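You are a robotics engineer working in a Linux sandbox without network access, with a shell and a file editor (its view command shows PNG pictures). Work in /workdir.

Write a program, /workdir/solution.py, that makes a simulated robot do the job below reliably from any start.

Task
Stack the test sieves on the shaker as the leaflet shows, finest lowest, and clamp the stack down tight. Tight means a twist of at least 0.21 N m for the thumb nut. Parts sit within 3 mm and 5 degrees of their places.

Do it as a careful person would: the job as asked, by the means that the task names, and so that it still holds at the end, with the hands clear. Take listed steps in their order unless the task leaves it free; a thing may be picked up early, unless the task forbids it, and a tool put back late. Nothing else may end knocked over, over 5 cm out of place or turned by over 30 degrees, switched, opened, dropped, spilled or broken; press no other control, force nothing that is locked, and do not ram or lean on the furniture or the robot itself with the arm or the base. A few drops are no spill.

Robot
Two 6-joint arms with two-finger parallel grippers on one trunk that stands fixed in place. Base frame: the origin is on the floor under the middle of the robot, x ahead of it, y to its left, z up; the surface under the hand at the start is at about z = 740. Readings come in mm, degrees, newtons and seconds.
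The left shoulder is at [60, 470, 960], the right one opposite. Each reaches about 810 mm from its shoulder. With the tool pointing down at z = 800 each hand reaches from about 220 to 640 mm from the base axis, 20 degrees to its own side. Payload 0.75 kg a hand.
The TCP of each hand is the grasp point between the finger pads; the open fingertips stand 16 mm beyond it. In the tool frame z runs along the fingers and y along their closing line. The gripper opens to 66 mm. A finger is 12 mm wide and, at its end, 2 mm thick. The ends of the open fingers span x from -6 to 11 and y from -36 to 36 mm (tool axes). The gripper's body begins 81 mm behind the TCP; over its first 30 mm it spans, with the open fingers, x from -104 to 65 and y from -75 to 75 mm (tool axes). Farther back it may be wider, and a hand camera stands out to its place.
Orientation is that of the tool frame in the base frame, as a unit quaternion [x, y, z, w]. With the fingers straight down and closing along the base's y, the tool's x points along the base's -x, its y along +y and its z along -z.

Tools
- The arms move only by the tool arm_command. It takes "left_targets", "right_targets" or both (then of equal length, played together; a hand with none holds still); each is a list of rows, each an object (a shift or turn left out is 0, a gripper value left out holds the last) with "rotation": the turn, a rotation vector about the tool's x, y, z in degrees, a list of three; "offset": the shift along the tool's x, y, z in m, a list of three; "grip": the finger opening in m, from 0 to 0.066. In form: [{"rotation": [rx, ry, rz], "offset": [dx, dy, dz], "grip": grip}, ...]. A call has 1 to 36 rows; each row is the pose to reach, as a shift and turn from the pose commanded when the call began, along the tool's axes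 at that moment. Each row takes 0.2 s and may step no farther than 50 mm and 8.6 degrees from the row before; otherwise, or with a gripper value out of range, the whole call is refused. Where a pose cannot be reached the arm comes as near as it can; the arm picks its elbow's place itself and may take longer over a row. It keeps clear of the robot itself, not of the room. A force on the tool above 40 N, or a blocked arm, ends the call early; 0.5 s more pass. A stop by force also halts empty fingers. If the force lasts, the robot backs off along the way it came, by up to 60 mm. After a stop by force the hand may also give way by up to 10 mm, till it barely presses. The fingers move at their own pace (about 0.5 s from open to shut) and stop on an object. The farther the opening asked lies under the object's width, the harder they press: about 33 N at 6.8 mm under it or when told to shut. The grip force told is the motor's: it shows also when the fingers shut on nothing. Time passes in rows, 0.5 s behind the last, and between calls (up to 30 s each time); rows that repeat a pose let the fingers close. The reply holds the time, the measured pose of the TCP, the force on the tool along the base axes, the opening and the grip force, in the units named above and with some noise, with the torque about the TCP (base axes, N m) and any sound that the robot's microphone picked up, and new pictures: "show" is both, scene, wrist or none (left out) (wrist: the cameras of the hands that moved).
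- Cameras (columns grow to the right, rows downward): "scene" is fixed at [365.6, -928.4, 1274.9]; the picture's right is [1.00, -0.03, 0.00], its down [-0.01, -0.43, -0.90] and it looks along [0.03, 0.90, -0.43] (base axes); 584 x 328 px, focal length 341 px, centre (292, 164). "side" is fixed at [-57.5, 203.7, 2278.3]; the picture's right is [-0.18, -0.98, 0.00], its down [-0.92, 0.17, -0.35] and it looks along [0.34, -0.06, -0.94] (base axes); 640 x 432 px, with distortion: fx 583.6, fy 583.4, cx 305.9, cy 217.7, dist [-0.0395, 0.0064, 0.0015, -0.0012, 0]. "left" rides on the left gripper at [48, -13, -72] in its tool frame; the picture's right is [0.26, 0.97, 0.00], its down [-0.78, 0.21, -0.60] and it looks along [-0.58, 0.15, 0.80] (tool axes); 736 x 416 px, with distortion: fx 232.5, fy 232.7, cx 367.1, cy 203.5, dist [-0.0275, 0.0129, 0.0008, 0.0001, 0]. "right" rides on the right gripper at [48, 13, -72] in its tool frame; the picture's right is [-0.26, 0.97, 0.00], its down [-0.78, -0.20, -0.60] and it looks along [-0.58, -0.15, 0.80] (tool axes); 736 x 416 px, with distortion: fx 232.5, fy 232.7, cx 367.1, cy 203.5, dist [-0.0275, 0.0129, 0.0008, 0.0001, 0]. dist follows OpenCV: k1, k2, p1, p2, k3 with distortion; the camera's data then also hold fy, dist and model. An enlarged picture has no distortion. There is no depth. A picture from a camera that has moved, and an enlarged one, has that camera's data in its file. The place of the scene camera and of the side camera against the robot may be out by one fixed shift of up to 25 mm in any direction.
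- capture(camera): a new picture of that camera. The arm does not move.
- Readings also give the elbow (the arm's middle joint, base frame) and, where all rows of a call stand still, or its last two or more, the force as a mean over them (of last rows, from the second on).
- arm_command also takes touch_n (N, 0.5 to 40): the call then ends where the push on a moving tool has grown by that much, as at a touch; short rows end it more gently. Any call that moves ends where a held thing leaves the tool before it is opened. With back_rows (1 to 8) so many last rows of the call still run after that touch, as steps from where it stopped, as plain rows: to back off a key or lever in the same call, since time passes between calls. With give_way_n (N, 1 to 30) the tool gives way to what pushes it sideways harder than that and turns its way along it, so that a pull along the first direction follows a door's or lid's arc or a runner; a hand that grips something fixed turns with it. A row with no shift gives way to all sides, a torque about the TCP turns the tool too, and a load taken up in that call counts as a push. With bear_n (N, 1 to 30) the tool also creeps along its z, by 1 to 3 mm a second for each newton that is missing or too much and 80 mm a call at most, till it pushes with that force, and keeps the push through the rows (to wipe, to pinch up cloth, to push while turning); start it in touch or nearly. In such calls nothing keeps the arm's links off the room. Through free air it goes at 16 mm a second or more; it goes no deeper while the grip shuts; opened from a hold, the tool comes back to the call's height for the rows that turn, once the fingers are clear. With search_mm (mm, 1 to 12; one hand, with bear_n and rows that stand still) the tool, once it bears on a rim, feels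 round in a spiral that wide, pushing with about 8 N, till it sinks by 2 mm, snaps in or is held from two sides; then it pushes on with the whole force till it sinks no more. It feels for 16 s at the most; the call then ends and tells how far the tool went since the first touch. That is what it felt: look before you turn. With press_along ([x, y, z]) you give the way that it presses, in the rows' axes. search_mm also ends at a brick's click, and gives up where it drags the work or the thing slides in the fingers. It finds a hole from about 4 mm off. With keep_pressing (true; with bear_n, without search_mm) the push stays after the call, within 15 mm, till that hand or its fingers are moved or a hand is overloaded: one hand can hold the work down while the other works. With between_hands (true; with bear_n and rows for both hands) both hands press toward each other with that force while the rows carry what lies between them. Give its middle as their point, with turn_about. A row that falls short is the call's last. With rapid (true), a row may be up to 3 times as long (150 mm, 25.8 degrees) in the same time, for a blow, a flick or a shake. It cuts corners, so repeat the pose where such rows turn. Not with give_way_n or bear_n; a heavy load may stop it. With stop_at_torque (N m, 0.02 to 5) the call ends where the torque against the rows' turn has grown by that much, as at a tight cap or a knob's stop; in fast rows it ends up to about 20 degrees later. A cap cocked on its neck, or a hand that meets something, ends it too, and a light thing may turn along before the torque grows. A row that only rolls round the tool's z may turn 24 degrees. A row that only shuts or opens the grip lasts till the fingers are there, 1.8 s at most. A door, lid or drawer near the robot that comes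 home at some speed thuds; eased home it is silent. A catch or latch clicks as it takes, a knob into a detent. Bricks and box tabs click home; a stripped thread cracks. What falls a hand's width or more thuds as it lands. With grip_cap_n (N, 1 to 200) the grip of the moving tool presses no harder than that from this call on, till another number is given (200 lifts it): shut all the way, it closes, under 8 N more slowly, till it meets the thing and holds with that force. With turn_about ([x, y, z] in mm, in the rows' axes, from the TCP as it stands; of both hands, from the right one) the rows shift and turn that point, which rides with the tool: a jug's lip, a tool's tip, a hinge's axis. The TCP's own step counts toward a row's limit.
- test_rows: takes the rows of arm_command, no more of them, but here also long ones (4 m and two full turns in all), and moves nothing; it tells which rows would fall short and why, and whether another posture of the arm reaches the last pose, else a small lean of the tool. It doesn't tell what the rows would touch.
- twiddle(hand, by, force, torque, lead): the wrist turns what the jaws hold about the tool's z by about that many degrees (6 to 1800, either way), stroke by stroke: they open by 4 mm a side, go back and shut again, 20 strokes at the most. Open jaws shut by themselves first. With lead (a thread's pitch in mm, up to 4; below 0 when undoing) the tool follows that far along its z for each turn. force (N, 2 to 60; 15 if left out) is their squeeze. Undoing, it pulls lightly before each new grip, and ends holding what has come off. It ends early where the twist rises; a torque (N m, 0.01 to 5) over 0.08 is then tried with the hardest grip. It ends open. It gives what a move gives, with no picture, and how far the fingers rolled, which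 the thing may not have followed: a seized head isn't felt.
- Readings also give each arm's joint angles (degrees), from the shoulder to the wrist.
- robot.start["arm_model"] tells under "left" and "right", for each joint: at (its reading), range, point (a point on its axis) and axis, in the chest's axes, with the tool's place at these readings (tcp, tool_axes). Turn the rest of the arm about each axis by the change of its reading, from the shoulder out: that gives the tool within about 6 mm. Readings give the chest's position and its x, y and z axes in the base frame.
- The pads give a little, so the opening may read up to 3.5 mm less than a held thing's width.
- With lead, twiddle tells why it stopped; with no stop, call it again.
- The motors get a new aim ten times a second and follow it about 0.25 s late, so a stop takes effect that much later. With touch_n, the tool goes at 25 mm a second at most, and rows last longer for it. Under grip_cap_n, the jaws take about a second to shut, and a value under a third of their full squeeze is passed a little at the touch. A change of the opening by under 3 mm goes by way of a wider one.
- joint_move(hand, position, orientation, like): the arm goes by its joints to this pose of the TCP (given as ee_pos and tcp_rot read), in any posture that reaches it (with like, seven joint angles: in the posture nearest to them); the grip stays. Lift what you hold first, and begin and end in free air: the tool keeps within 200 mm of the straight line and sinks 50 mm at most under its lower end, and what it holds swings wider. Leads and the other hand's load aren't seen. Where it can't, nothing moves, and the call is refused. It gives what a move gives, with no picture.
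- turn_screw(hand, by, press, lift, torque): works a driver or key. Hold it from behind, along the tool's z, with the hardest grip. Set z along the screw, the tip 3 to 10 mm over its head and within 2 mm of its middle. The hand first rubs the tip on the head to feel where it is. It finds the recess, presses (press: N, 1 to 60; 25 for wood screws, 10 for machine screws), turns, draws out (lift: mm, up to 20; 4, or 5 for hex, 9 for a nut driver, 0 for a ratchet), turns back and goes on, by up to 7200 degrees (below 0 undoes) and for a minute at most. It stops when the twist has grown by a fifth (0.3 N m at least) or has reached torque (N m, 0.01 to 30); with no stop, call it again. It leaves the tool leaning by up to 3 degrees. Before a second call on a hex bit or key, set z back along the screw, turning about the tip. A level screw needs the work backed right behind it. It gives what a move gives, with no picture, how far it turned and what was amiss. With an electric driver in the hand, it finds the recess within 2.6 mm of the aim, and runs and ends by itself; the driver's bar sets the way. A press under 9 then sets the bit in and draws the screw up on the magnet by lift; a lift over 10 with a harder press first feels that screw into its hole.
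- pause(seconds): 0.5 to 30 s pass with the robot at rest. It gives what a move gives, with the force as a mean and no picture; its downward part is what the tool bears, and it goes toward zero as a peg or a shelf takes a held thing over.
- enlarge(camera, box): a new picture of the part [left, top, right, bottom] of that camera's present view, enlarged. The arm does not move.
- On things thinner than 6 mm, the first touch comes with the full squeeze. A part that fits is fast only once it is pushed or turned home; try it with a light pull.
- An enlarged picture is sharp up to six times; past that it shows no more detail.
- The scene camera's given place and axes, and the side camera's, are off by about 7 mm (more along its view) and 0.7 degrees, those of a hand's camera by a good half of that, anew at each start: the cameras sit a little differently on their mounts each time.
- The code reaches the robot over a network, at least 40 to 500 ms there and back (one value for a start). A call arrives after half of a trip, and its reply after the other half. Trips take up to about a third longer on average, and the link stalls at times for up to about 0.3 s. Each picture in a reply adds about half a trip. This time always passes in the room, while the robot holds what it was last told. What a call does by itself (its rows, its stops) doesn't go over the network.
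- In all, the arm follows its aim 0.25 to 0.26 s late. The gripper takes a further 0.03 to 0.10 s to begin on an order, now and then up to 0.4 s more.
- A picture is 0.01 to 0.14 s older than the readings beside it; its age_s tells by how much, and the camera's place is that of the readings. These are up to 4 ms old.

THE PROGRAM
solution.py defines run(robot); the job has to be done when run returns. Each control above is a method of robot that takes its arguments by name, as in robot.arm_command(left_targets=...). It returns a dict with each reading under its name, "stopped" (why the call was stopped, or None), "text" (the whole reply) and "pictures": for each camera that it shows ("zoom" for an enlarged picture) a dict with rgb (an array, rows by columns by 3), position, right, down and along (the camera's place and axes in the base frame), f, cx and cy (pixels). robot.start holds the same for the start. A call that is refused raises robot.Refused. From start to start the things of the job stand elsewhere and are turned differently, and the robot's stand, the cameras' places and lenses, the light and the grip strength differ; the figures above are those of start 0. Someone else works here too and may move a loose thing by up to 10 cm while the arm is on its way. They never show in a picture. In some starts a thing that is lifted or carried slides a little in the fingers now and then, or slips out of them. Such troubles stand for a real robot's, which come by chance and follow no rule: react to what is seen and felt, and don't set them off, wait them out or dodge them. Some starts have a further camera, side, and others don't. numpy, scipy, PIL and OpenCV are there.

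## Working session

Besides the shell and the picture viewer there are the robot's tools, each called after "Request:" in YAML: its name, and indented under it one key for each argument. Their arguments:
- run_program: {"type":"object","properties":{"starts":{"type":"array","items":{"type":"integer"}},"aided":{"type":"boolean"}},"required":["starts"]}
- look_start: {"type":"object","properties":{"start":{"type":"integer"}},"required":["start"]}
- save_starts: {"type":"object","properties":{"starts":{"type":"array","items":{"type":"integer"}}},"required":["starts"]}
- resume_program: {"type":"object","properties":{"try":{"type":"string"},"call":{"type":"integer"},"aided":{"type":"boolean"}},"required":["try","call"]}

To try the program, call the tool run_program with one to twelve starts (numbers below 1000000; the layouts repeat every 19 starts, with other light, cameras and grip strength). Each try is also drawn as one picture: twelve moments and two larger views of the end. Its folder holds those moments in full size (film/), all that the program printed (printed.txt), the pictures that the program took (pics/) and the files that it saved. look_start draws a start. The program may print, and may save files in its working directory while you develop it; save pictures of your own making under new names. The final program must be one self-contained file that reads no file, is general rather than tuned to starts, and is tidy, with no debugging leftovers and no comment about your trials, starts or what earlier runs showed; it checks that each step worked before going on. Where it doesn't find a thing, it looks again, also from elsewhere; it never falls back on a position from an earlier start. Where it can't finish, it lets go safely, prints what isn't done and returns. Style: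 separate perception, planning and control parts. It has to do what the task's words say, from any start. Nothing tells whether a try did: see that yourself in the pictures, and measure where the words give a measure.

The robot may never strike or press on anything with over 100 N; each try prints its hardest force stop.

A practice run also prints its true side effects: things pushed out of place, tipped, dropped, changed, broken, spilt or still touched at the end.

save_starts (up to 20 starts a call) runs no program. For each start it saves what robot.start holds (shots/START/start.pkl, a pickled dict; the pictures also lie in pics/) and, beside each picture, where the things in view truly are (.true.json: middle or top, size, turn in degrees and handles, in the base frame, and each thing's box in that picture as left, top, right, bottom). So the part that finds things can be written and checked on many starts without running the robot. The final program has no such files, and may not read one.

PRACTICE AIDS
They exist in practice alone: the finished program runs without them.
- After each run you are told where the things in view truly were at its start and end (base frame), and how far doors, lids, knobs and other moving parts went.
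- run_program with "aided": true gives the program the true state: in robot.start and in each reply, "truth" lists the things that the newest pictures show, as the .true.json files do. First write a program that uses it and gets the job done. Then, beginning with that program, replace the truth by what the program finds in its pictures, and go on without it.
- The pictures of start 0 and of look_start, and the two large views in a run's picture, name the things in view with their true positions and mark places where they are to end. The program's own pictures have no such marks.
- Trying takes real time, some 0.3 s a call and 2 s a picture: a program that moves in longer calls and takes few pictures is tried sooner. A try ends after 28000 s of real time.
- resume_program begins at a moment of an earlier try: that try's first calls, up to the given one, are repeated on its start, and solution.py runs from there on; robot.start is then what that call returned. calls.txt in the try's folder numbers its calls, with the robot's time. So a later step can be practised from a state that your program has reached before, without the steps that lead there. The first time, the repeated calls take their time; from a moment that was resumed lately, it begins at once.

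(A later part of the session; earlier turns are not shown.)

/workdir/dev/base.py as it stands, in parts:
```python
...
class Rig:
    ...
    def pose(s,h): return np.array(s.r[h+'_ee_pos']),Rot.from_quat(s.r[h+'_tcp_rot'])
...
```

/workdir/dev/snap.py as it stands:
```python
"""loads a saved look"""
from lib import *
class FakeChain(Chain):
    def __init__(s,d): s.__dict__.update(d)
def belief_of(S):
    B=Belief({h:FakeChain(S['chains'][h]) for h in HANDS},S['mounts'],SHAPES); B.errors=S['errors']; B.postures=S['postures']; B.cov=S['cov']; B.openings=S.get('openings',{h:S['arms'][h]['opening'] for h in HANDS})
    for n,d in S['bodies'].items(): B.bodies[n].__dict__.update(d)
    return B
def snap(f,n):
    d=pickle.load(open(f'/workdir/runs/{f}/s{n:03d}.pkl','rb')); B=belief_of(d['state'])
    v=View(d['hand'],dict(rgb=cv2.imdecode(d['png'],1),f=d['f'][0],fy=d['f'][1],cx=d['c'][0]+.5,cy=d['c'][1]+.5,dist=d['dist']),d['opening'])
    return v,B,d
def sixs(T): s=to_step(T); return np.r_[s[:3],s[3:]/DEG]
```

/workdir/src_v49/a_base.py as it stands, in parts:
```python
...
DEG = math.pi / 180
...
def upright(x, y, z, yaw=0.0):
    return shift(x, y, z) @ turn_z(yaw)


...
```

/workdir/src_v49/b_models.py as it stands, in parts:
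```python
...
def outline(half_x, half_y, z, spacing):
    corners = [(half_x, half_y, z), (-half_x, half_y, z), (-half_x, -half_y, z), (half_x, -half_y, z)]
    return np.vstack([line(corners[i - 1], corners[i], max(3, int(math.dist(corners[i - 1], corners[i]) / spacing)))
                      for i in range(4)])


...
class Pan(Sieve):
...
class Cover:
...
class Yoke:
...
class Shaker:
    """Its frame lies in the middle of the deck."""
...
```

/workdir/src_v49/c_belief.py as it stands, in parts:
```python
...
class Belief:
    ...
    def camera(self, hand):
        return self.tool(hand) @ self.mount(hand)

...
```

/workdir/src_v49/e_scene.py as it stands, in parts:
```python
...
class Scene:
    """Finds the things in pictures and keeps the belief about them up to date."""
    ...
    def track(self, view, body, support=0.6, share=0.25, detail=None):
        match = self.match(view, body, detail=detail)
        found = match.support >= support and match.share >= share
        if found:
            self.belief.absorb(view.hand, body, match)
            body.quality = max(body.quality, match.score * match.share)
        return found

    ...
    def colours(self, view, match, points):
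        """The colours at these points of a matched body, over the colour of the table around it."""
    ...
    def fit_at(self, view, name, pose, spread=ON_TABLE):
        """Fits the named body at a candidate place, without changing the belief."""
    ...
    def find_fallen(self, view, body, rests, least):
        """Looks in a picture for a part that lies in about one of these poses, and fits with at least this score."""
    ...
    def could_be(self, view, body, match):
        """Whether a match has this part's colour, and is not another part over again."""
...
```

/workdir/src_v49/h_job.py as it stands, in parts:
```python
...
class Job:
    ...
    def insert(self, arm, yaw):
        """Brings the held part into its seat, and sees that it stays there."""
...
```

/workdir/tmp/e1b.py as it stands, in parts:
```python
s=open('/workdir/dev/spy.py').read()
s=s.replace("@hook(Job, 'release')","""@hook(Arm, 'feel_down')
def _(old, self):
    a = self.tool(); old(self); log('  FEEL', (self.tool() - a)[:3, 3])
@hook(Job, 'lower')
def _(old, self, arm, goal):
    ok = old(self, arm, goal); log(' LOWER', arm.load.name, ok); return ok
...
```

```bash
cd /workdir; cat src/f_plan.py
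```

```text
# ---------------------------------------------------------------- planning

def box_points(low, high, spacing):
    """Points on the faces of a box."""
    axes = [np.linspace(a, b, 2 + int((b - a) / spacing)) for a, b in zip(low, high)]
    points = np.stack(np.meshgrid(*axes), -1).reshape(-1, 3)
    return points[((points == low) | (points == high)).any(1)]


def gripper_points(opening):
    """Points on the gripper, in the tool frame."""
    points = [box_points((-30, -75, -105), (30, 75, -81), 9), box_points((-104, -22, -150), (-30, 22, -108), 9),
              box_points((40, -25, -92), (66, 25, -68), 9), box_points((-38, -45, -215), (38, 45, -105), 16)]
    for rise, side in itertools.product(np.arange(0, 95, 6.0), (-1, 1)):
        y = sorted(side * (opening / 2 + np.array([0, Fingers.thickness + 0.47 * rise])))
        points.append(box_points((max(-30, Fingers.far - 0.38 * rise), y[0], Fingers.tip - rise),
                                 (min(30, Fingers.near + 0.33 * rise), y[1], Fingers.tip - rise), 9))
    return np.unique(np.vstack(points), axis=0)


def span(a, b):
    """About how far the hand goes between two postures."""
    return norm((a - b) * (450, 400, 300, 150, 150, 60))


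def low_tracks(start, end):
    """Tracks that curve low over the table and rise beside the higher end, and the share of a turn done along them."""
    if start[2] > end[2]:
        tracks, shares = low_tracks(end, start)
        return tracks[:, ::-1], 1 - shares[::-1]
    feet = [end] + [end + reach * toward(side * DEG) for reach in (70, 125, 160) for side in range(60, 301, 20)]
    share, tracks = np.linspace(0, 1, 32)[:, None], []
    for foot, height, bulge in itertools.product(feet, (46, 70), (0, -50, 50, -100, 100, -170, 170)):
        a, b = (np.r_[point[:2], TABLE_Z + height] for point in (start, foot))
        across = np.cross((0, 0, 1), b - a) / (norm(b - a) + 1e-6)
        tracks.append(np.r_[np.linspace(start, a, 3)[:-1], a + share * (b - a) + bulge * np.sin(math.pi * share) * across,
                            np.linspace(b, foot, 9)[1:], np.linspace(foot, end, 11)[1:]])
    return np.array(tracks), np.clip((np.arange(len(tracks[0])) - 2) / 35, 0, 1)


class Grip:
    """A way to hold a part: which hand, how it leans, and its spin about the part's upright axis."""

    def __init__(self, hand, shape, twist, lean, spin):
        self.hand, self.shape, self.twist, self.lean, self.spin = hand, shape, twist, lean, spin
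        self.style = hand, twist, lean

    def spun(self, spin):
        return Grip(self.hand, self.shape, self.twist, self.lean, spin)

    def tool(self, pose):
        """The tool's pose on a part at pose; the spin counts from the base's x.

        Leaning fingers grip higher, so that their lowest corner stays as high.
        """
        higher = shift(z=5 * (math.cos(self.lean) + abs(math.sin(self.lean)) - 1))
        return (pose @ turn_z(self.spin - heading(pose)) @ shift(*self.shape.pinch) @ higher
                @ tool_down(self.twist, self.lean) @ inv(Fingers.pinch))


class Move:
    """One pick and place: the grip, the turn on the way, and the spot on the table if it is only a stopover."""

    def __init__(self, cost, grip, turn, spot=None):
        self.cost, self.grip, self.turn, self.spot = cost, grip, turn, spot


class Planner:
    SPINS = np.arange(24) * 15 * DEG
    WIDE, ROOMY, FRONT = 30.0, 12.0, 245.0
    BEAM = block((-500, -2000, 0), (176, 2000, 865))
    STACKED = [prism(Sieve.radius, 0, 155), block((-12, -95, 172), (12, 95, 204))]

    def __init__(self, belief):
        self.belief, self.bodies = belief, belief.bodies
        self.clouds, self.reserved, self.shunned, self.backdrop, self.busy = {}, [], [], None, None

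    @contextmanager
    def minding(self, hand):
        """Plans made inside keep clear of this arm, where it is now."""
        self.busy = hand
        try:
            yield
        finally:
            self.busy = None

    def shun(self, hand, tool):
        """Makes a pose that led to trouble dearer, so that the next try goes another way."""
        self.shunned.append((hand, tool))

    def fence(self):
        """The leaflet leans back behind the parts on the left: marks that space as one to stay out of."""
        x, y = self.bodies["shaker"].pose[:2, 3]
        back = max([x + 120] + [body.pose[0, 3] + min(body.shape.radius, 40) for body in self.belief.known()
                               if body.pose[1, 3] > y + 60]) + 25 - x
        slope = 28 * DEG
        self.backdrop = np.array([[-math.cos(slope), 0, math.sin(slope), back * math.cos(slope) + 45 * math.sin(slope)],
                                  [0, -1, 0, 0], [0, 0, 1, -225]])

    def gap(self, points, skip=()):
        """How far these points stay from the things that stand about, up to WIDE."""
        least = self.WIDE
        for body in self.belief.known():
            if body.holder or body in skip:
                continue
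            shaker = body.name == "shaker"
            local = carry(inv(body.pose), points[points[:, 2] < body.pose[2, 3] + (230 if shaker else 0) + 1.5 * self.WIDE])
            if shaker and len(local) and self.backdrop is not None:
                behind = distance_to(self.backdrop, local).min()
                least = min(least, max(behind, 18 + behind / 3))
            local = local[(abs(local[:, :2]) < body.shape.radius + self.WIDE).all(1)]
            if len(local):
                solids = body.shape.solids + (self.reserved if shaker else [])
                least = min(least, *(distance_to(solid, local).min() for solid in solids))
        return least

    def clearance(self, hand, q, opening, skip=(), table=False):
        """How far the hand, its forearm and its load stay from other things, and from the robot's beam."""
        size = 4 * math.ceil(opening / 4)
        if size not in self.clouds:
            self.clouds[size] = gripper_points(size)
        tool, frames = self.belief.tool(hand, q), self.belief.chains[hand].frames(q)
        forearm = np.linspace(frames[2, :3, 3], frames[3, :3, 3], 24)
        side = 35 * frames[2, :3, 1]
        points = [carry(tool, self.clouds[size])] + [forearm + k * side - (0, 0, 40) for k in (-1, -0.5, 0, 0.5, 1)]
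        for load in self.belief.known():
            if load.holder == hand:
                top = load.shape.stencil[::3, :3]
                points.append(carry(tool @ load.pose, np.r_[top, top * (1, 1, 0) - (0, 0, load.shape.height)]))
        points = np.vstack(points)
        gaps = [self.gap(points, skip), distance_to(self.BEAM, points).min(), points[:, 2].min() - TABLE_Z if table else self.WIDE]
        if self.busy == OTHER[hand]:
            gaps.append(cdist(points, self.belief.chains[self.busy].bones(self.belief.postures[self.busy])).min() - 90)
        return min(gaps)

    def cost(self, hand, tool, opening, skip=(), rises=(0, 30), least=4.0):
        """What it costs to stand at this pose and straight above it; infinite where that cannot be done."""
        chain, total = self.belief.chains[hand], 0.0
        if chain.too_far(tool):
            return math.inf
        postures = [self.belief.posture_for(hand, shift(z=rise) @ tool, 1) for rise in rises]
        if min(map(chain.room, postures)) < 2.5 * DEG:
            return math.inf
        for q in postures:
            gap = self.clearance(hand, q, opening, skip=skip)
            if gap < least:
                return math.inf
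            total += (max(0, 20 - gap) / 10) ** 2 + (max(0, 22 * DEG - chain.room(q, 12 * DEG)) / (10 * DEG)) ** 2 + 0.03 * q[5] ** 2
        return total / len(rises) + sum(4 for side, bad in self.shunned if side == hand and norm(bad[:3, 3] - tool[:3, 3]) < 55
                                        and norm(to_step(inv(bad) @ tool)[3:]) < 20 * DEG)

    def grips(self, shape, spins):
        return [Grip(hand, shape, twist, lean * DEG, spin)
                for hand, twist, lean, spin in itertools.product(HANDS, shape.twists, shape.leans, spins)]

    def grip_cost(self, body, grip, pose, rises=(0, 30)):
        blind = 2.0 if body.name not in RINGS and grip.lean < 0 else 0.0
        tool = grip.tool(pose)
        askew = (tool[2, 1] / 0.2) ** 2
        return self.cost(grip.hand, tool, grip.shape.opening, (body,), rises) + (grip.lean / (32 * DEG)) ** 2 + blind + askew

    def ranked(self, body, grips, pose, rises=(0, 30)):
        costs = [(self.grip_cost(body, grip, pose, rises), grip) for grip in grips]
        return sorted((pair for pair in costs if pair[0] < math.inf), key=lambda pair: pair[0])

    def spins_on(self, body, pose):
        return heading(pose) + (np.array([0, math.pi]) if body.shape.period else self.SPINS)

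    def seat_grips(self, body, seat):
        """The grips that can put a part into its seat, cheapest first."""
        return self.ranked(body, self.grips(body.shape, self.spins_on(body, seat)), seat, (0, body.shape.entry + 16))

    def spins_for(self, body, end_spin, end):
        """The spins at which to take a part so that it comes to lie as end does."""
        if body.shape.period or body.label_known:
            return end_spin - heading(end) + heading(body.pose) + np.array([0, math.pi])
        return self.SPINS

    def spots(self, body, effort):
        """Free places on the table round the shaker, with their crowding; effort says which come first."""
        x, y = self.bodies["shaker"].pose[:2, 3]
        radius = min(body.shape.radius, 60)
        disc = np.vstack([circle(r, TABLE_Z + 6, 16)[:, :3] for r in (radius, radius / 2, 1)])
        places = np.array(list(itertools.product(np.arange(-185, 70, 17) + x, np.arange(-340, 400, 17) + y)))
        gaps = np.array([self.gap(disc + (*place, 0), (body,)) for place in places])
        order = 2.5 * (self.WIDE - gaps) + [effort(place) for place in places]
        order[gaps < 11] = math.inf
        while order.min() < math.inf:
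            best = order.argmin()
            yield upright(*places[best], TABLE_Z + body.shape.height), ((self.WIDE - gaps[best]) / 15) ** 2
            order[norm(places - places[best], axis=1) < 40] = math.inf

    def resting_place(self, hand, body):
        """A free place on the table, near by, where the hand can put down what it holds."""
        now = self.belief.place(body)
        for spot, _ in self.spots(body, lambda place: norm(place - now[:2, 3])):
            for turn in sorted(wrap(self.SPINS[::2]), key=abs):
                pose = spot @ turn_z(heading(now) + turn)
                if self.cost(hand, pose @ inv(body.pose), body.shape.opening) < 4:
                    return pose
        raise Trouble(f"no free place to put the {body.name} down")

    def move(self, body, seat, endings):
        """The next move toward the seat, if there is one; endings are the grips that work there, with their costs."""
        best, costs = Move(math.inf, None, 0), {}
        for cost, ending in endings:
            for spin in self.spins_for(body, ending.spin, seat) if cost < best.cost else ():
                total = cost + self.kept_cost(costs, body, ending.spun(spin), body.pose)
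                if total < best.cost:
                    best = Move(total, ending.spun(spin), ending.spin - spin)
        if endings and best.cost > endings[0][0] + 5:
            best = min(best, self.stopover(body, seat, endings), key=lambda move: move.cost)
        return best if best.grip else None

    def kept_cost(self, costs, body, grip, pose):
        key = grip.style, round(grip.spin / DEG) % 360
        if key not in costs:
            costs[key] = self.grip_cost(body, grip, pose)
        return costs[key]

    def lies(self, body, grips, pose, spot):
        """The cheapest move between pose and spot for each way that the part may lie at the spot."""
        best, costs = {}, {}
        for (cost, grip), spin in itertools.product(grips, self.SPINS):
            lie = round((heading(pose) + spin - grip.spin) / DEG) % 180 if body.shape.period or body.label_known else 0
            if body.shape.period and self.gap(carry(spot @ turn_z(lie * DEG), body.shape.stencil[::3, :3]), (body,)) < 14:
                continue
            cost += self.kept_cost(costs, body, grip.spun(spin), spot)
            if cost < (best[lie].cost if lie in best else math.inf):
                best[lie] = Move(cost, grip, spin - grip.spin, spot)
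        return best

    def stopover(self, body, seat, endings):
        """A move to a place on the table from which the part can be taken to its seat."""
        def varied(grips):
            styles = list(dict.fromkeys(grip.style for _, grip in grips))
            styles = [style for hand in HANDS for style in [style for style in styles if style[0] == hand][:5]]
            return [pair for pair in grips if pair[1].style in styles]

        best = Move(math.inf, None, 0)
        picks = varied(self.ranked(body, self.grips(body.shape, self.spins_on(body, body.pose)), body.pose))
        if not picks:
            return best
        shoulders = [self.belief.chains[grips[0][1].hand].shoulder[:2] for grips in (picks, endings)]
        spots = self.spots(body, lambda place: max(480, *(norm(place - shoulder) for shoulder in shoulders)))
        for tried, (spot, crowding) in enumerate(itertools.islice(spots, 30)):
            if best.grip and tried > 4:
                break
            onward = self.lies(body, varied(endings), seat, spot)
            for lie, move in self.lies(body, picks if onward else [], body.pose, spot).items():
                move.cost += 1.5 + crowding + (onward[lie].cost if lie in onward else math.inf)
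                best = min(best, move, key=lambda move: move.cost)
        return best

    def margin(self, grip, pose, skip):
        """The room for error in a grip on a part at pose: to the things around, or to the joints' limits."""
        chain, tool = self.belief.chains[grip.hand], grip.tool(pose)
        if chain.too_far(tool):
            return -math.inf
        q = self.belief.posture_for(grip.hand, tool, 1)
        room = 3.5 * chain.room(q) / DEG
        return room if room < -10 else min(room, self.clearance(grip.hand, q, grip.shape.opening, skip=skip))

    def handy(self, body, margin=ROOMY):
        """Whether a part can be gripped with this margin once the stack is built and the other parts are gone."""
        loose = [other for other in self.belief.known() if other.name != "shaker" and not other.placed]
        self.reserved = self.STACKED
        found = any(self.margin(grip, body.pose, loose) >= margin for grip in self.grips(body.shape, self.spins_on(body, body.pose)))
        self.reserved = []
        return found

    def removal(self, body):
        """A move that takes a part to a free place at the front, if it can be gripped well where it is."""
        picks = [(cost, grip) for cost, grip in self.ranked(body, self.grips(body.shape, self.spins_on(body, body.pose)), body.pose)
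                 if self.margin(grip, body.pose, (body,)) >= self.ROOMY][:8]
        if not picks:
            return None
        shoulder, front = self.belief.chains[picks[0][1].hand].shoulder[:2], self.bodies["shaker"].pose[0, 3]
        spots = self.spots(body, lambda place: max(480, norm(place - shoulder)) + 3 * max(0, place[0] - front))
        moves = [(move.cost + crowding, move) for spot, crowding in itertools.islice(spots, 5)
                 for move in self.lies(body, picks, body.pose, spot).values()]
        if not moves:
            raise Trouble(f"no free place for the {body.name}")
        return min(moves, key=lambda pair: pair[0])[1]

    def hooking(self, ring):
        """The roomiest grip that hooks a far ring, if any does, and where it sets in, from the ring's middle."""
        def setting(grip, angles):
            side, swerve, lean = np.clip(angles, (-720, -Hook.swerve, -52), (720, Hook.swerve, 52)) * DEG
            grip, aside = Grip(grip.hand, Hook, grip.twist, lean, side + swerve), Hook.aside * toward(side)
            return max(self.margin(grip, shift(*ring.pose[:3, 3] + aside), (ring,)), -99), grip, aside

        seeds = [(grip, np.array([side, grip.spin, grip.lean]) / DEG) for side in self.SPINS
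                 for grip in self.grips(Hook, (-Hook.swerve * DEG, Hook.swerve * DEG))]
        found = []
        for grip, angles in sorted(seeds, key=lambda seed: -setting(*seed)[0])[:6]:
            simplex = angles - np.r_[np.zeros((1, 3)), np.diag((10, 8, 3) * np.sign(angles + 0.1))]
            found.append(setting(grip, minimize(lambda x: -setting(grip, x)[0], angles, method="Nelder-Mead",
                                                options={"initial_simplex": simplex, "maxfev": 80}).x))
        margin, grip, aside = max(found, key=lambda option: option[0])
        return grip if margin > 3 else None, aside

    def rake_grip(self, yoke):
        """The best grip for taking up the yoke as a rake."""
        def cost(grip):
            arc = Rake.arc(grip.tool(yoke.pose), yoke.pose @ turn_z(grip.spin - heading(yoke.pose)),
                           Rake.raised, Rake.raised_lean - grip.lean)
            return abs(grip.lean) + sum(self.cost(grip.hand, tool, Rake.opening, (yoke,)) for tool in arc[::4])

        grip = min(self.grips(Rake, self.spins_on(yoke, yoke.pose)), key=cost)
        if cost(grip) == math.inf:
            raise Trouble("the yoke cannot be taken by its end")
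        return grip

    def raking(self, yoke, body, length=75.0):
        """The next pull with the held yoke that brings a part nearer: its course, the yoke's pitch and skew, and the way."""
        hand, best = yoke.holder, (math.inf, None)
        inward = (self.belief.chains[hand].shoulder - body.pose[:3, 3]) * (1, 1, 0)
        rim = carry(body.pose, circle(body.shape.radius, 10 - body.shape.height, 24)[:, :3])
        for course in sorted(np.arange(48) * 7.5 * DEG, key=lambda course: -toward(course) @ inward)[:24]:
            way = length * toward(course)
            lane = self.gap(np.vstack([rim + share * way for share in np.linspace(0.2, 1, 6)]), (body,))
            effort = ((self.WIDE - lane) / 10) ** 2 - 6 * toward(course) @ inward / norm(inward)
            for pitch, skew in itertools.product(np.array([72, 64, 56, 48, 40]) * DEG, np.arange(-32, 33, 8) * DEG) if lane > 5 else ():
                total = effort + (skew / (24 * DEG)) ** 2 + (pitch / (16 * DEG) - 4) ** 2 / 2
                tool = Rake.behind(body, course, pitch, skew) @ inv(yoke.pose)
                for step in (0, 0, 0), (0, 0, 35), way / 2, way:
                    if total < best[0]:
                        total += self.cost(hand, shift(*step) @ tool, Yoke.width, (body,), (0,), 8)
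                best = min(best, (total, (course, pitch, skew), way), key=lambda option: option[0])
        if best[1] is None:
            raise Trouble(f"no free way to draw the {body.name} out")
        return best[1:]

    def sweep(self, nut):
        """The best way to turn a nut on its stud: grips that follow each other clockwise."""
        best, spins = (math.inf, None), np.arange(150, -151, -10) * DEG
        for hand, lean in itertools.product(HANDS, [lean for lean in Nut.leans if lean >= 0]):
            grips = [Grip(hand, nut.shape, 0, lean * DEG, spin) for spin in spins]
            costs = [self.cost(hand, grip.tool(nut.pose), Nut.opening, (nut,), (8, 0), 1) for grip in grips]
            runs = [(np.mean(costs[a:b]) + max(costs[a:b]) / 2 + 30 / (b - a - 1) + (lean / 32) ** 2, grips[a:b])
                    for a, b in itertools.combinations(range(len(spins) + 1), 2) if 5 < b - a < 20]
            best = min(best, *runs, key=lambda run: run[0])
        if best[1] is None:
            raise Trouble(f"no room to turn the {nut.name}")
        return best[1]

    def viewpoint(self, hand, target, opening, slant, distances, dislike):
        """A tool pose for a look at the target, and its cost.

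        The line of sight slants by this angle from the fingers; dislike gives a cost for the eye's place.
        """
        x, y, _ = target - self.belief.chains[hand].shoulder
        ahead, mount, best = math.atan2(y, x), self.belief.mount(hand), (math.inf, None)
        for (far, distance), lean, swing in itertools.product(enumerate(distances), (22, 8, 36), (0, -30, 30, -60, 60)):
            tool = tool_down(ahead + swing * DEG, lean * DEG)
            ray = (tool @ turn_y(-slant))[:3, 2]
            eye = target - distance * ray
            effort = 0.8 * far + abs(lean - 22) / 25 + abs(swing) / 100 + dislike(eye)
            if effort < best[0]:
                tool[:3, 3] = eye - (tool @ mount)[:3, 3]
                effort += self.cost(hand, tool, opening, rises=(0,), least=18)
                effort += (self.WIDE - self.gap(np.linspace(target - 60 * ray, eye, 30))) / 12
                best = min(best, (effort, tool), key=lambda pair: pair[0])
        return best

    def straight(self, hand, start, end):
        """Postures along the straight line between two tool poses, without the first."""
        step = to_step(inv(start) @ end)
        count = 1 + int(max(norm(step[:3]) / 15, norm(step[3:]) / (8 * DEG)))
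        return [self.belief.posture_for(hand, blend(start, end, (i + 1) / count)) for i in range(count)]

    def risk(self, hand, path, opening, floor, budget=math.inf):
        """What it costs to pass near things in these postures; infinite if nearer than floor, or beyond the joints' range."""
        chain, total = self.belief.chains[hand], 0.0
        least = min(1.5 * DEG, chain.room(self.belief.postures[hand]) - DEG)
        for q in path:
            gap = self.clearance(hand, q, opening, table=True) if chain.room(q) >= least else -math.inf
            total += max(0, 24 - gap) ** 2
            if gap < floor or total > budget:
                return math.inf
        return total

    def route(self, hand, goal, opening):
        """Postures that take the tool to goal well clear of everything, by way of one free pose near each end."""
        chain, start = self.belief.chains[hand], self.belief.tool(hand)
        end = self.belief.posture_for(hand, goal)
        if chain.room(end) < 1.5 * DEG:
            self.shun(hand, goal)
            raise Trouble("a pose is out of reach")
        ends = [self.clearance(hand, q, opening, table=True) for q in (self.belief.postures[hand], end)]
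        floor = min(min(ends) - 1.5, 8)

        def ways_out(pose, gap):
            inward = (chain.shoulder - pose[:3, 3]) * (1, 1, 0)
            inward /= norm(inward)
            high = max(0, 1045 - pose[2, 3])
            steps = [(0, 0, 40), (0, 0, 90), (-80, 0, 25), (-110, 0, 70), 50 * inward + (0, 0, 50), 130 * inward + (0, 0, 70),
                     40 * inward + (0, 0, high), 130 * inward + (0, 0, high), (-110, 0, high)]
            sidesteps = [100 * toward(angle) + (0, 0, 45) for angle in self.SPINS[::3]] if gap < self.WIDE else []
            found = [(0.0, [self.belief.posture_for(hand, pose)])]
            for step, detour in [(step, 0) for step in steps] + [(step, 250) for step in sidesteps]:
                path = found[0][1] + self.straight(hand, pose, shift(*step) @ pose)
                found.append((detour + norm(step) + self.risk(hand, path[1:], opening, min(gap - 1.5, 8)), path))
            return [way for way in found if way[0] < math.inf]

        options = sorted(((out + into + span(a[-1], b[-1]), a, b) for (out, a), (into, b)
                          in itertools.product(ways_out(start, ends[0]), ways_out(goal, ends[1]))), key=lambda way: way[0])
        best, path = math.inf, None
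        for length, a, b in options:
            if length > best:
                break
            middle = list(np.linspace(a[-1], b[-1], 2 + int(span(a[-1], b[-1]) / 15))[1:])
            length += self.risk(hand, middle, opening, floor, best - length)
            if length < best:
                best, path = length, a[1:] + middle + b[-2::-1]
        if path is None:
            self.shun(hand, start)
            self.shun(hand, goal)
            raise Trouble("no free way for the arm")
        load = next((body for body in self.belief.known() if body.holder == hand), None)
        return self.carriage(load, path, opening, floor) if load else path

    def hazard(self, load, tracks):
        """The length of tracks for a load's underside, counted more where it would fall far, or onto something."""
        ground = tracks.reshape(-1, 3) * (1, 1, 0) + (0, 0, TABLE_Z + 4)
        aside = np.min([distance_to(solid, carry(inv(body.pose), ground)) for body in self.belief.known()
                        if not body.holder and not body.placed for solid in body.shape.solids] + [ground[:, 0] - self.FRONT], 0)
        over = np.clip((min(load.shape.radius, 40) + 12 - aside) / 16, 0, 1).reshape(tracks.shape[:2])
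        weight = 1 + (tracks[..., 2] - TABLE_Z) * (0.006 + 0.06 * over)
        return (weight[:, 1:] * norm(np.diff(tracks, axis=1), axis=2)).sum(1)

    def carriage(self, load, plain, opening, floor):
        """A way to carry a load low and over bare table, if there is a safer one than the plain way."""
        hand, base = load.holder, carry(load.pose, np.array([0, 0, -load.shape.height]))
        first = self.belief.postures[hand]
        track = np.array([carry(self.belief.tool(hand, q), base) for q in [first] + plain])
        best, path = self.hazard(load, track[None])[0] + self.risk(hand, plain, opening, floor), plain
        tracks, shares = low_tracks(track[0], track[-1])
        tools = [self.belief.tool(hand, first + share * (plain[-1] - first)) for share in shares]
        hazards = self.hazard(load, tracks)
        for i in hazards.argsort():
            if hazards[i] > best:
                break
            poses = [shift(*point - carry(tool, base)) @ tool for point, tool in zip(tracks[i], tools)]
            poses = [pose for before, pose in zip(poses, poses[1:]) if abs(pose - before).max() > 1e-6]
            for stride in (7, 1):
                cost = hazards[i] + self.risk(hand, (self.belief.posture_for(hand, pose, 1) for pose in poses[::-stride]),
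                                              opening, floor, best - hazards[i])
                if cost > best:
                    break
            else:
                postures = [self.belief.posture_for(hand, pose) for pose in poses]
                if abs(np.diff(postures, axis=0)).max() < 25 * DEG:
                    best, path = cost, postures
        return path
```

```bash
cd /workdir; cat src/b_models.py | sed -n 60,283p; grep -E "MOVE|DROP|DRIFT|MISTURN|FALLEN|TROUBLE|REFUSED|rests|TWIST|END|Error" runs/049_start131/log.txt | tail -40
```

```text
class Sieve:
    radius, bore, pitch, height = 38.5, 36.0, 18.0, 24.0
    floor, chamfer, label = (32.8, -16.0), 0.45, 22 * DEG
    period, doubt = 0.0, 0.15
    solids = [prism(radius, -pitch, 0)]
    stencil = np.r_[circle(radius, 0, 120), circle(bore, 0, 120)]
    hull = np.r_[circle(35.5, -height, 40), circle(radius, -pitch, 40), circle(radius, -9, 30), circle(radius, 0, 30),
                 circle(22, floor[1], 16), circle(9, floor[1], 6)][:, :3]
    pinch, width, opening, entry = (37.25, 0, -6.0), 2.5, 20.0, 6.0
    settling, pushes = (1, 1, 2, 2.5, 2.5, 1), ((1, 1.6), (1.5, 2.6))
    twists, leans = (-math.pi / 2, math.pi / 2), (0, 7, 14, 21, 28, 35, 42, 48, -10, -20, -35, -45)

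    def edges(self, eye):
        return np.vstack([chamfered(self.radius, self.chamfer, 64, eye), chamfered(self.bore, self.chamfer, 64, eye, -1),
                          seen_into(circle(*self.floor, 40), eye, self.bore - 0.7),
                          facing(circle(self.radius, -self.pitch, 48), eye),
                          flanks(self.radius, -self.pitch + 2, -2, 4, eye)])


class Pan(Sieve):
    floor, chamfer = (36.0, -14.5), 0.3


class Cover:
    radius, knob, pitch, height = 38.5, 12.0, 21.0, 27.0
    disc = -18.0
    period, doubt = 0.0, 0.2
    solids = [prism(radius, -pitch, disc), prism(knob, disc, 0)]
    stencil = np.r_[circle(radius, disc, 240)]
    hull = np.r_[circle(35.5, -height, 40), circle(radius, disc, 40), circle(22, -height, 16), circle(9, -height, 6)][:, :3]
    pinch, width, opening, entry = (0, 0, -8.0), 24.0, 44.0, 6.0
    settling, pushes = Sieve.settling, Sieve.pushes
    twists, leans = (0,), (0, 8, 16, 24, 30, 36, 42)

    def edges(self, eye):
        return np.vstack([not_behind(self.solids[1:], circle(self.radius, self.disc, 72), eye), circle(self.knob, 0, 36),
                          facing(circle(self.radius, -self.pitch, 48), eye),
                          facing(circle(self.knob, self.disc, 24), eye),
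                          flanks(self.knob, self.disc + 1, -1, 7, eye)])


class Yoke:
    radius, half_width, height, pitch, span, hole = 95.0, 12.0, 14.0, 14.0, 78.0, 4.9
    period, doubt = math.pi, 0.2
    solids = [block((-radius, -half_width, -height), (radius, half_width, 0))]
    stencil = np.r_[outline(radius, half_width, 0, 3), outline(radius, half_width, 0, 0.7)[:34],
                    -outline(radius, half_width, 0, 0.7)[:34]]
    hull = outline(radius, half_width, -height, 6)[:, :3]
    pinch, width, opening, entry = (0, 0, -5.5), 24.0, 44.0, 26.0
    settling, pushes = Sieve.settling, ((-3, 6.5), (-3, 8))
    twists, leans = (0,), (0, 8, 16, 24, 30, 35, -24, -32, -40, -46)

    def edges(self, eye):
        near, far = (0, -self.height) if eye[2] > -self.height / 2 else (-self.height, 0)
        return np.vstack([outline(self.radius, self.half_width, near, 3.5),
                          facing(outline(self.radius, self.half_width, far, 6), eye),
                          circle(self.hole, near, 16, self.span), circle(self.hole, near, 16, -self.span)])


class Nut:
    radius, height, wheel, hole, lead = 16.0, 18.0, 12.0, 4.3, 1.25
    period, doubt = 0.0, 0.2
    solids = [prism(radius, -wheel, 0), prism(8.5, -height, -wheel)]
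    stencil = np.r_[circle(radius - 0.5, 0, 60), circle(hole, 0, 16)]
    hull = np.r_[circle(8, -height, 10), circle(radius, -wheel, 20), circle(radius, 0, 20)][:, :3]
    pinch, width, opening, entry = (0, 0, -6.0), 32.0, 50.0, 4.5
    settling, pushes = (0.5, 0.5, 1.5, 3, 3, 1), Sieve.pushes
    twists, leans = (0,), (0, 8, 16, 24, 30, 36, 42, 47, -24, -32, -40)

    def edges(self, eye):
        return np.vstack([chamfered(self.radius, 1.05, 48, eye), circle(self.hole, 0, 24),
                          facing(circle(self.radius, -self.wheel, 36), eye),
                          flanks(self.radius + 0.25, 1 - self.wheel, -2, 6, eye)])


class Shaker:
    """Its frame lies in the middle of the deck."""
    radius, height, deck = 110.0, 45.5, (49.5, 94.6)
    ring, span, post, shoulder, stud, tip = 6.5, 78.0, 7.5, 172.0, 4.0, 198.0
    period, doubt = math.pi, 0.25
    solids = [block((-72, -107, -height), (72, 107, -2)),
              prism(post, 0, shoulder, span, 10), prism(post, 0, shoulder, -span, 10),
              prism(stud, shoulder, tip, span, 10), prism(stud, shoulder, tip, -span, 10),
              block((-12, -135, -height), (12, 135, -37))]
    stencil = np.r_[outline(*deck, 0, 3), circle(36, ring, 60), circle(40, ring, 60)]

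    def edges(self, eye):
        flat = np.r_[outline(*self.deck, 0, 7), circle(36, self.ring, 32), circle(40, self.ring, 32)]
        found = [not_behind(self.solids[1:], flat, eye)]
        for y in (-self.span, self.span):
            found += [flanks(self.post, 6, self.shoulder - 2, 22, eye, y), circle(self.post - 0.2, self.shoulder, 14, 0, y),
                      flanks(self.stud - 0.3, self.shoulder + 4, self.tip - 2, 6, eye, y)]
        return np.vstack(found)


class Stud:
    """The threaded end of one of the shaker's posts, in the shaker's frame."""
    radius, period, doubt = 40.0, math.pi, 0.15

    def __init__(self, y):
        self.y = y

    def edges(self, eye):
        return flanks(Shaker.stud - 0.3, Shaker.shoulder + 2, Shaker.tip - 1.5, 36, eye, self.y)


class Fingers:
    """The two fingers in the tool frame."""
    tip, near, far, thickness = 14.0, 8.2, -1.7, 2.09
    pinch = shift((near + far) / 2, 0, tip - 5)
    radius, period, doubt = 33.0, 2 * math.pi, 0.1

    def __init__(self, opening):
        self.half = opening / 2 - 0.08
        self.solids = []
        for side in (-1, 1):
            planes = np.array([[0, 0, 1, -self.tip], [0, 0, -1, -81], [0, -side, 0, self.half],
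                               [0, side, 0.47, -self.half - self.thickness - 0.47 * self.tip],
                               [1, 0, 0.23, -self.near - 0.23 * self.tip], [-1, 0, 0.38, self.far - 0.38 * self.tip]])
            self.solids.append(planes / norm(planes[:, :3], axis=1)[:, None])

    def edges(self, eye):
        found = []
        for side in (-1, 1):
            near, far = np.array([[self.near, side * self.half, self.tip], [self.far, side * self.half, self.tip]])
            ridge = near + (0, side * self.thickness, 0)
            outer, inner = np.array([[0.203, side * 0.442, -1], [-0.351, side * 0.099, -1]])
            found += [line(near - (1, 0, 0), far + (1, 0, 0), 8), line(ridge + 1.5 * outer, ridge + 38 * outer, 20),
                      line(far + 1.5 * inner, far + 42 * inner, 20)]
        return np.vstack(found)


class Hook:
    """A wide, shallow grip on a far ring: one finger goes into it, and draws it to the other.

    Its frame lies at that finger, aside from the ring's middle.
    """
    aside, swerve = 24.0, 20
    pinch, opening = (34.0, 0, -1.5), 66.0
    twists, leans = Sieve.twists, range(-48, 49, 8)


class Rake:
    """The yoke, gripped near one end and swung down between the fingers, so that it lengthens them."""
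    pinch, opening, light_grip = (-66.0, 0, -6.5), Yoke.opening, 4
    twists, leans = (0,), (-16, -8, 0, 8, 16, 24, 32)
    tip, slack = np.array([Yoke.radius, 0, -Yoke.height]), 10.0
    raised, raised_lean = 60 * DEG, 33 * DEG

    @classmethod
    def stood(cls, pose, angle):
        """The yoke's pose when it is raised about its tip by this angle."""
        return pose @ shift(*cls.tip) @ turn_y(angle) @ shift(*-cls.tip)

    @classmethod
    def arc(cls, tool, pose, angle, lean):
        """The tool's poses while it raises the yoke from pose by this angle, and itself leans by so much more."""
        pinch = (inv(pose) @ tool @ Fingers.pinch)[:3, 3]
        return [shift(*carry(cls.stood(pose, share * angle), pinch) - carry(pose, pinch))
                @ tool @ Fingers.pinch @ turn_y(-share * lean) @ inv(Fingers.pinch) for share in np.linspace(0, 1, 13)]

    @classmethod
    def behind(cls, part, course, pitch, skew):
        """The yoke's pose for drawing a round part along course: its tip is just off the table, its underside faces the part."""
        pose = turn_z(course + math.pi) @ turn_y(pitch) @ turn_z(skew)
        brim = part.pose[:3, 3] - part.shape.radius * toward(course) + (0, 0, part.shape.stencil[0, 2])
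        rise = TABLE_Z + 3 + Yoke.half_width * abs(pose[2, 1])
        face = cls.tip + ((brim[2] - rise) / pose[2, 0], 0, 0)
        return shift(*brim - cls.slack * toward(course) - carry(pose, face)) @ pose


class Chain:
    """Kinematics of one arm: waist, shoulder, elbow, forearm roll, wrist pitch and hand roll."""
    LOW = np.array([-120, -80, 12, -120, 8, -171]) * DEG
    HIGH = np.array([120, 81, 150, 120, 124, 171]) * DEG
    SIGN = np.array([-1, 1, 1, -1, 1, -1])

    def __init__(self, model, chest):
        points = np.array(model["point"])
        self.shoulder = points[1] + chest
        self.upper, self.fore = math.dist(points[1], points[3]), math.dist(points[3], points[5])
        self.hand = math.dist(points[5], model["tcp"])

    def frames(self, q):
        """The frame behind each joint, and the tool's."""
        out = [shift(*self.shoulder) @ turn_z(-q[0])]
        for link in (turn_y(q[1]), shift(z=self.upper) @ turn_y(q[2]), shift(z=self.fore) @ turn_z(-q[3]),
                     turn_y(q[4]), turn_z(-q[5]), shift(z=self.hand)):
            out.append(out[-1] @ link)
        return np.array(out)

    def tool(self, q):
        return self.frames(q)[-1]

    def bones(self, q):
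        """Points along the forearm and the hand."""
        elbow, wrist, tool = self.frames(q)[[2, 3, 6], :3, 3]
        return np.r_[np.linspace(elbow, wrist, 7), np.linspace(wrist, tool, 5)[1:]]

    def twists(self, frames):
        """How each joint moves the tool, one column a joint."""
        axes = frames[range(6), :3, [2, 1, 1, 2, 1, 2]] * self.SIGN[:, None]
        return np.c_[np.cross(frames[:6, :3, 3], axes), axes].T

    def joints(self, pose):
        """The elbow-up posture for a pose; out of reach, the arm is stretched toward it."""
        x, y, z = pose[:3, 3] - self.hand * pose[:3, 2] - self.shoulder
        cosine = (x * x + y * y + z * z - self.upper ** 2 - self.fore ** 2) / (2 * self.upper * self.fore)
        elbow = math.acos(max(-1, min(1, cosine)))
        waist = -math.atan2(y, x)
        shoulder = math.atan2(math.hypot(x, y), z) - math.atan2(self.fore * math.sin(elbow),
                                                                self.upper + self.fore * math.cos(elbow))
        r = (turn_z(-waist) @ turn_y(shoulder + elbow))[:3, :3].T @ pose[:3, :3]
        return np.array([waist, shoulder, elbow, -math.atan2(r[1, 2], r[0, 2]),
                         math.acos(max(-1, min(1, r[2, 2]))), -math.atan2(r[2, 1], -r[2, 0])])

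    def too_far(self, pose):
        return norm(pose[:3, 3] - self.hand * pose[:3, 2] - self.shoulder) > self.upper + self.fore + 20

    def room(self, q, stretch=0.0):
        """The angle left to the nearest limit, if the shoulder went farther down by stretch."""
        return min((q - self.LOW).min(), (self.HIGH + (0, stretch, 0, 0, 0, 0) - q).min())


[335 582s] MOVE black label right twist 90 lean 21 spin 279 turn 51 cost 3.9 [356.96  54.92] 2.9s
[352 612s]  rests True [ 0.01 -1.18 -0.01  0.    0.01 -0.03]
[352 612s] MOVE black label left twist 90 lean 14 spin 209 turn -15 cost 1.5 None 0.1s
[377 652s]  rests True [ 0.41 -0.4  -0.05 -0.02  0.13  0.  ]
[379 656s]  MISTURN black True 0.0 looks 1
[379 656s] MOVE cover  left twist 0 lean 24 spin 345 turn -15 cost 1.9 None 0.1s
[395 690s] DROP cover from [  1.46   0.24 217.36]
[395 690s] TROUBLE Stopped('injected')
[400 698s]  FALLEN cover [540.83  91.7  942.71] tilt 1 0.63
[402 703s] MOVE cover  left twist 0 lean 24 spin 345 turn -15 cost 2.7 None 0.1s
[428 737s]  rests True [ 0.35 -0.05 -0.12  0.02 -0.05 -0.  ]
[479 829s]  rests True [-2.72 -0.04 -0.   -0.    0.01 -0.48]
[502 864s]  rests True [ 0.35  0.8   0.    0.    0.   -0.01]
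[502 864s] MOVE yoke  right twist 0 lean 0 spin 9 turn 51 cost 5.3 [356.56   4.12] 1.4s
[519 895s]  rests True [ 0.    0.34 -0.01  0.    0.    0.11]
[519 895s] MOVE yoke  left twist 0 lean 35 spin 240 turn 29 cost 3.8 None 0.0s
[571 971s]  rests True [ 0.08  0.15  0.04 -0.39  0.73 -0.56]
[577 989s]  DRIFT 1.6 [-0.42  1.51]
[591 1016s] DROP yoke from [ -1.58   0.65 231.86]
[591 1016s] TROUBLE Stopped('injected')
[616 1094s]  FALLEN yoke [724.89 279.01 749.89] tilt 33 0.63
[618 1102s] TROUBLE Trouble('the yoke is not where it was')
[640 1180s]  FALLEN yoke [720.37 243.3  749.71] tilt 33 0.63
[642 1188s] TROUBLE Trouble('the yoke cannot be taken off')
[668 1278s]  FALLEN yoke [738.36 278.87 739.91] tilt 30 0.63
[670 1287s] TROUBLE Trouble('the yoke cannot be taken off')
[672 1297s]  FALLEN yoke [544.66  88.63 962.79] tilt 1 0.63
[693 1335s]  rests True [-0.73 -0.7  -0.02  0.    0.01 -0.06]
[693 1335s] MOVE cover  left twist 0 lean 24 spin 330 turn -0 cost 2.6 None 0.1s
[721 1372s]  rests True [ 0.14 -0.29 -0.22 -0.04 -0.03  0.  ]
[721 1372s] MOVE yoke  left twist 0 lean 35 spin 270 turn -0 cost 3.8 None 0.0s
[754 1421s]  rests True [ 0.16 -0.23  0.18 -0.58  0.57 -0.44]
[760 1440s]  DRIFT 1.5 [-0.94  1.13]
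[760 1440s] MOVE second nut  left twist 0 lean 36 spin 270 turn 45 cost 3.1 None 0.2s
[793 1493s]  rests True [-0.02 -0.03  0.35 -0.14 -0.05  0.  ]
[966 1877s]  TWIST 0.36
[967 1878s] MOVE first nut  left twist 0 lean 16 spin 0 turn -30 cost 0.7 None 0.1s
[993 1920s]  rests True [-0.05 -0.04  0.17 -0.11  0.13  0.  ]
[1104 2212s]  TWIST 0.42999999999999994
[1107 2220s] END cpu 296
```

```bash
cd /workdir; cat > tmp/why131.py <<'E'
import sys; sys.path.insert(0,'/workdir/dev')
from snap import *
import itertools
for n in (157,158,168,190):
    try: v,B,d=snap('049_start131',n)
    except Exception as e: print(n,e); continue
    S=Scene(B); y=B.bodies['yoke']; sh=B.bodies['shaker']
    print(n,d['hand'],d['png'].shape,'yoke pose',None if y.pose is None else y.pose[:3,3],'fell',None if y.fell is None else y.fell[:3,3],'sightings',y.sightings)
    if y.fell is None: continue
    y.pose=None
    print(' shaker track',S.track(v,sh,0.8,0.2))
    seat=sh.pose@upright(0,0,Shaker.ring+18*7+Pan.pitch+Cover.pitch+Yoke.pitch,90*DEG)
    m=S.fit_at(v,'yoke',seat,S.FALLEN)
    top = np.r_[outline(85, 8, 0, 5), outline(80, 3, 0, 5)][:, :3]
    print(' at seat',seat[:3,3],'score',m.score,'share',m.share,'support',m.support,'could',S.could_be(v,y,m),'dark',np.percentile(S.colours(v,m,top).mean(1),[15,50,85]))
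    rests=S.rests(y.shape,y.fell[:2,3]); dd=norm(rests[:,:3,3]-seat[:3,3],axis=1); print(' nearest rests',np.sort(dd)[:3],len(rests))
    eye=B.camera(v.hand); s=eye[:3,3]-seat[:3,3]; print(' steep',s[2]/norm(s))
    print(' found',S.find_fallen(v,y,np.r_[rests,[y.fell]],0.63), None if y.pose is None else y.pose[:3,3])
E
python tmp/why131.py
```

```text
157 left (298167,) yoke pose [0.59 0.27 3.68] fell None sightings []
158 left (401030,) yoke pose None fell [ 540.81   89.81 1017.13] sightings []
 shaker track True
 at seat [542.13  88.71 971.  ] score 0.8382599317527263 share 0.9398907103825137 support 0.9941860465116279 could True dark [0.54 0.63 0.71]
 nearest rests [1.24 1.42 1.45] 494136
 steep 0.688250979302852
 found False None
168 left (394735,) yoke pose None fell [ 540.81   89.81 1017.13] sightings [array([728.72, 278.85, 755.75])]
 shaker track False
 at seat [541.66  89.13 971.  ] score 0.8375657834137311 share 0.9398907103825137 support 0.9767441860465116 could True dark [0.53 0.62 0.7 ]
 nearest rests [1.11 1.2  1.71] 493520
 steep 0.6851467203409763
 found False None
190 left (396750,) yoke pose None fell [ 540.81   89.81 1017.13] sightings [array([728.72, 278.85, 755.75]), array([724.13, 242.62, 755.58]), array([741.82, 278.53, 745.99])]
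 shaker track True
 at seat [543.37  88.59 971.  ] score 0.8387684901449396 share 0.9398907103825137 support 1.0 could True dark [0.54 0.63 0.7 ]
 nearest rests [0.65 0.7  0.75] 494217
 steep 0.6847078985904688
 found True [544.57  88.78 969.79]
```

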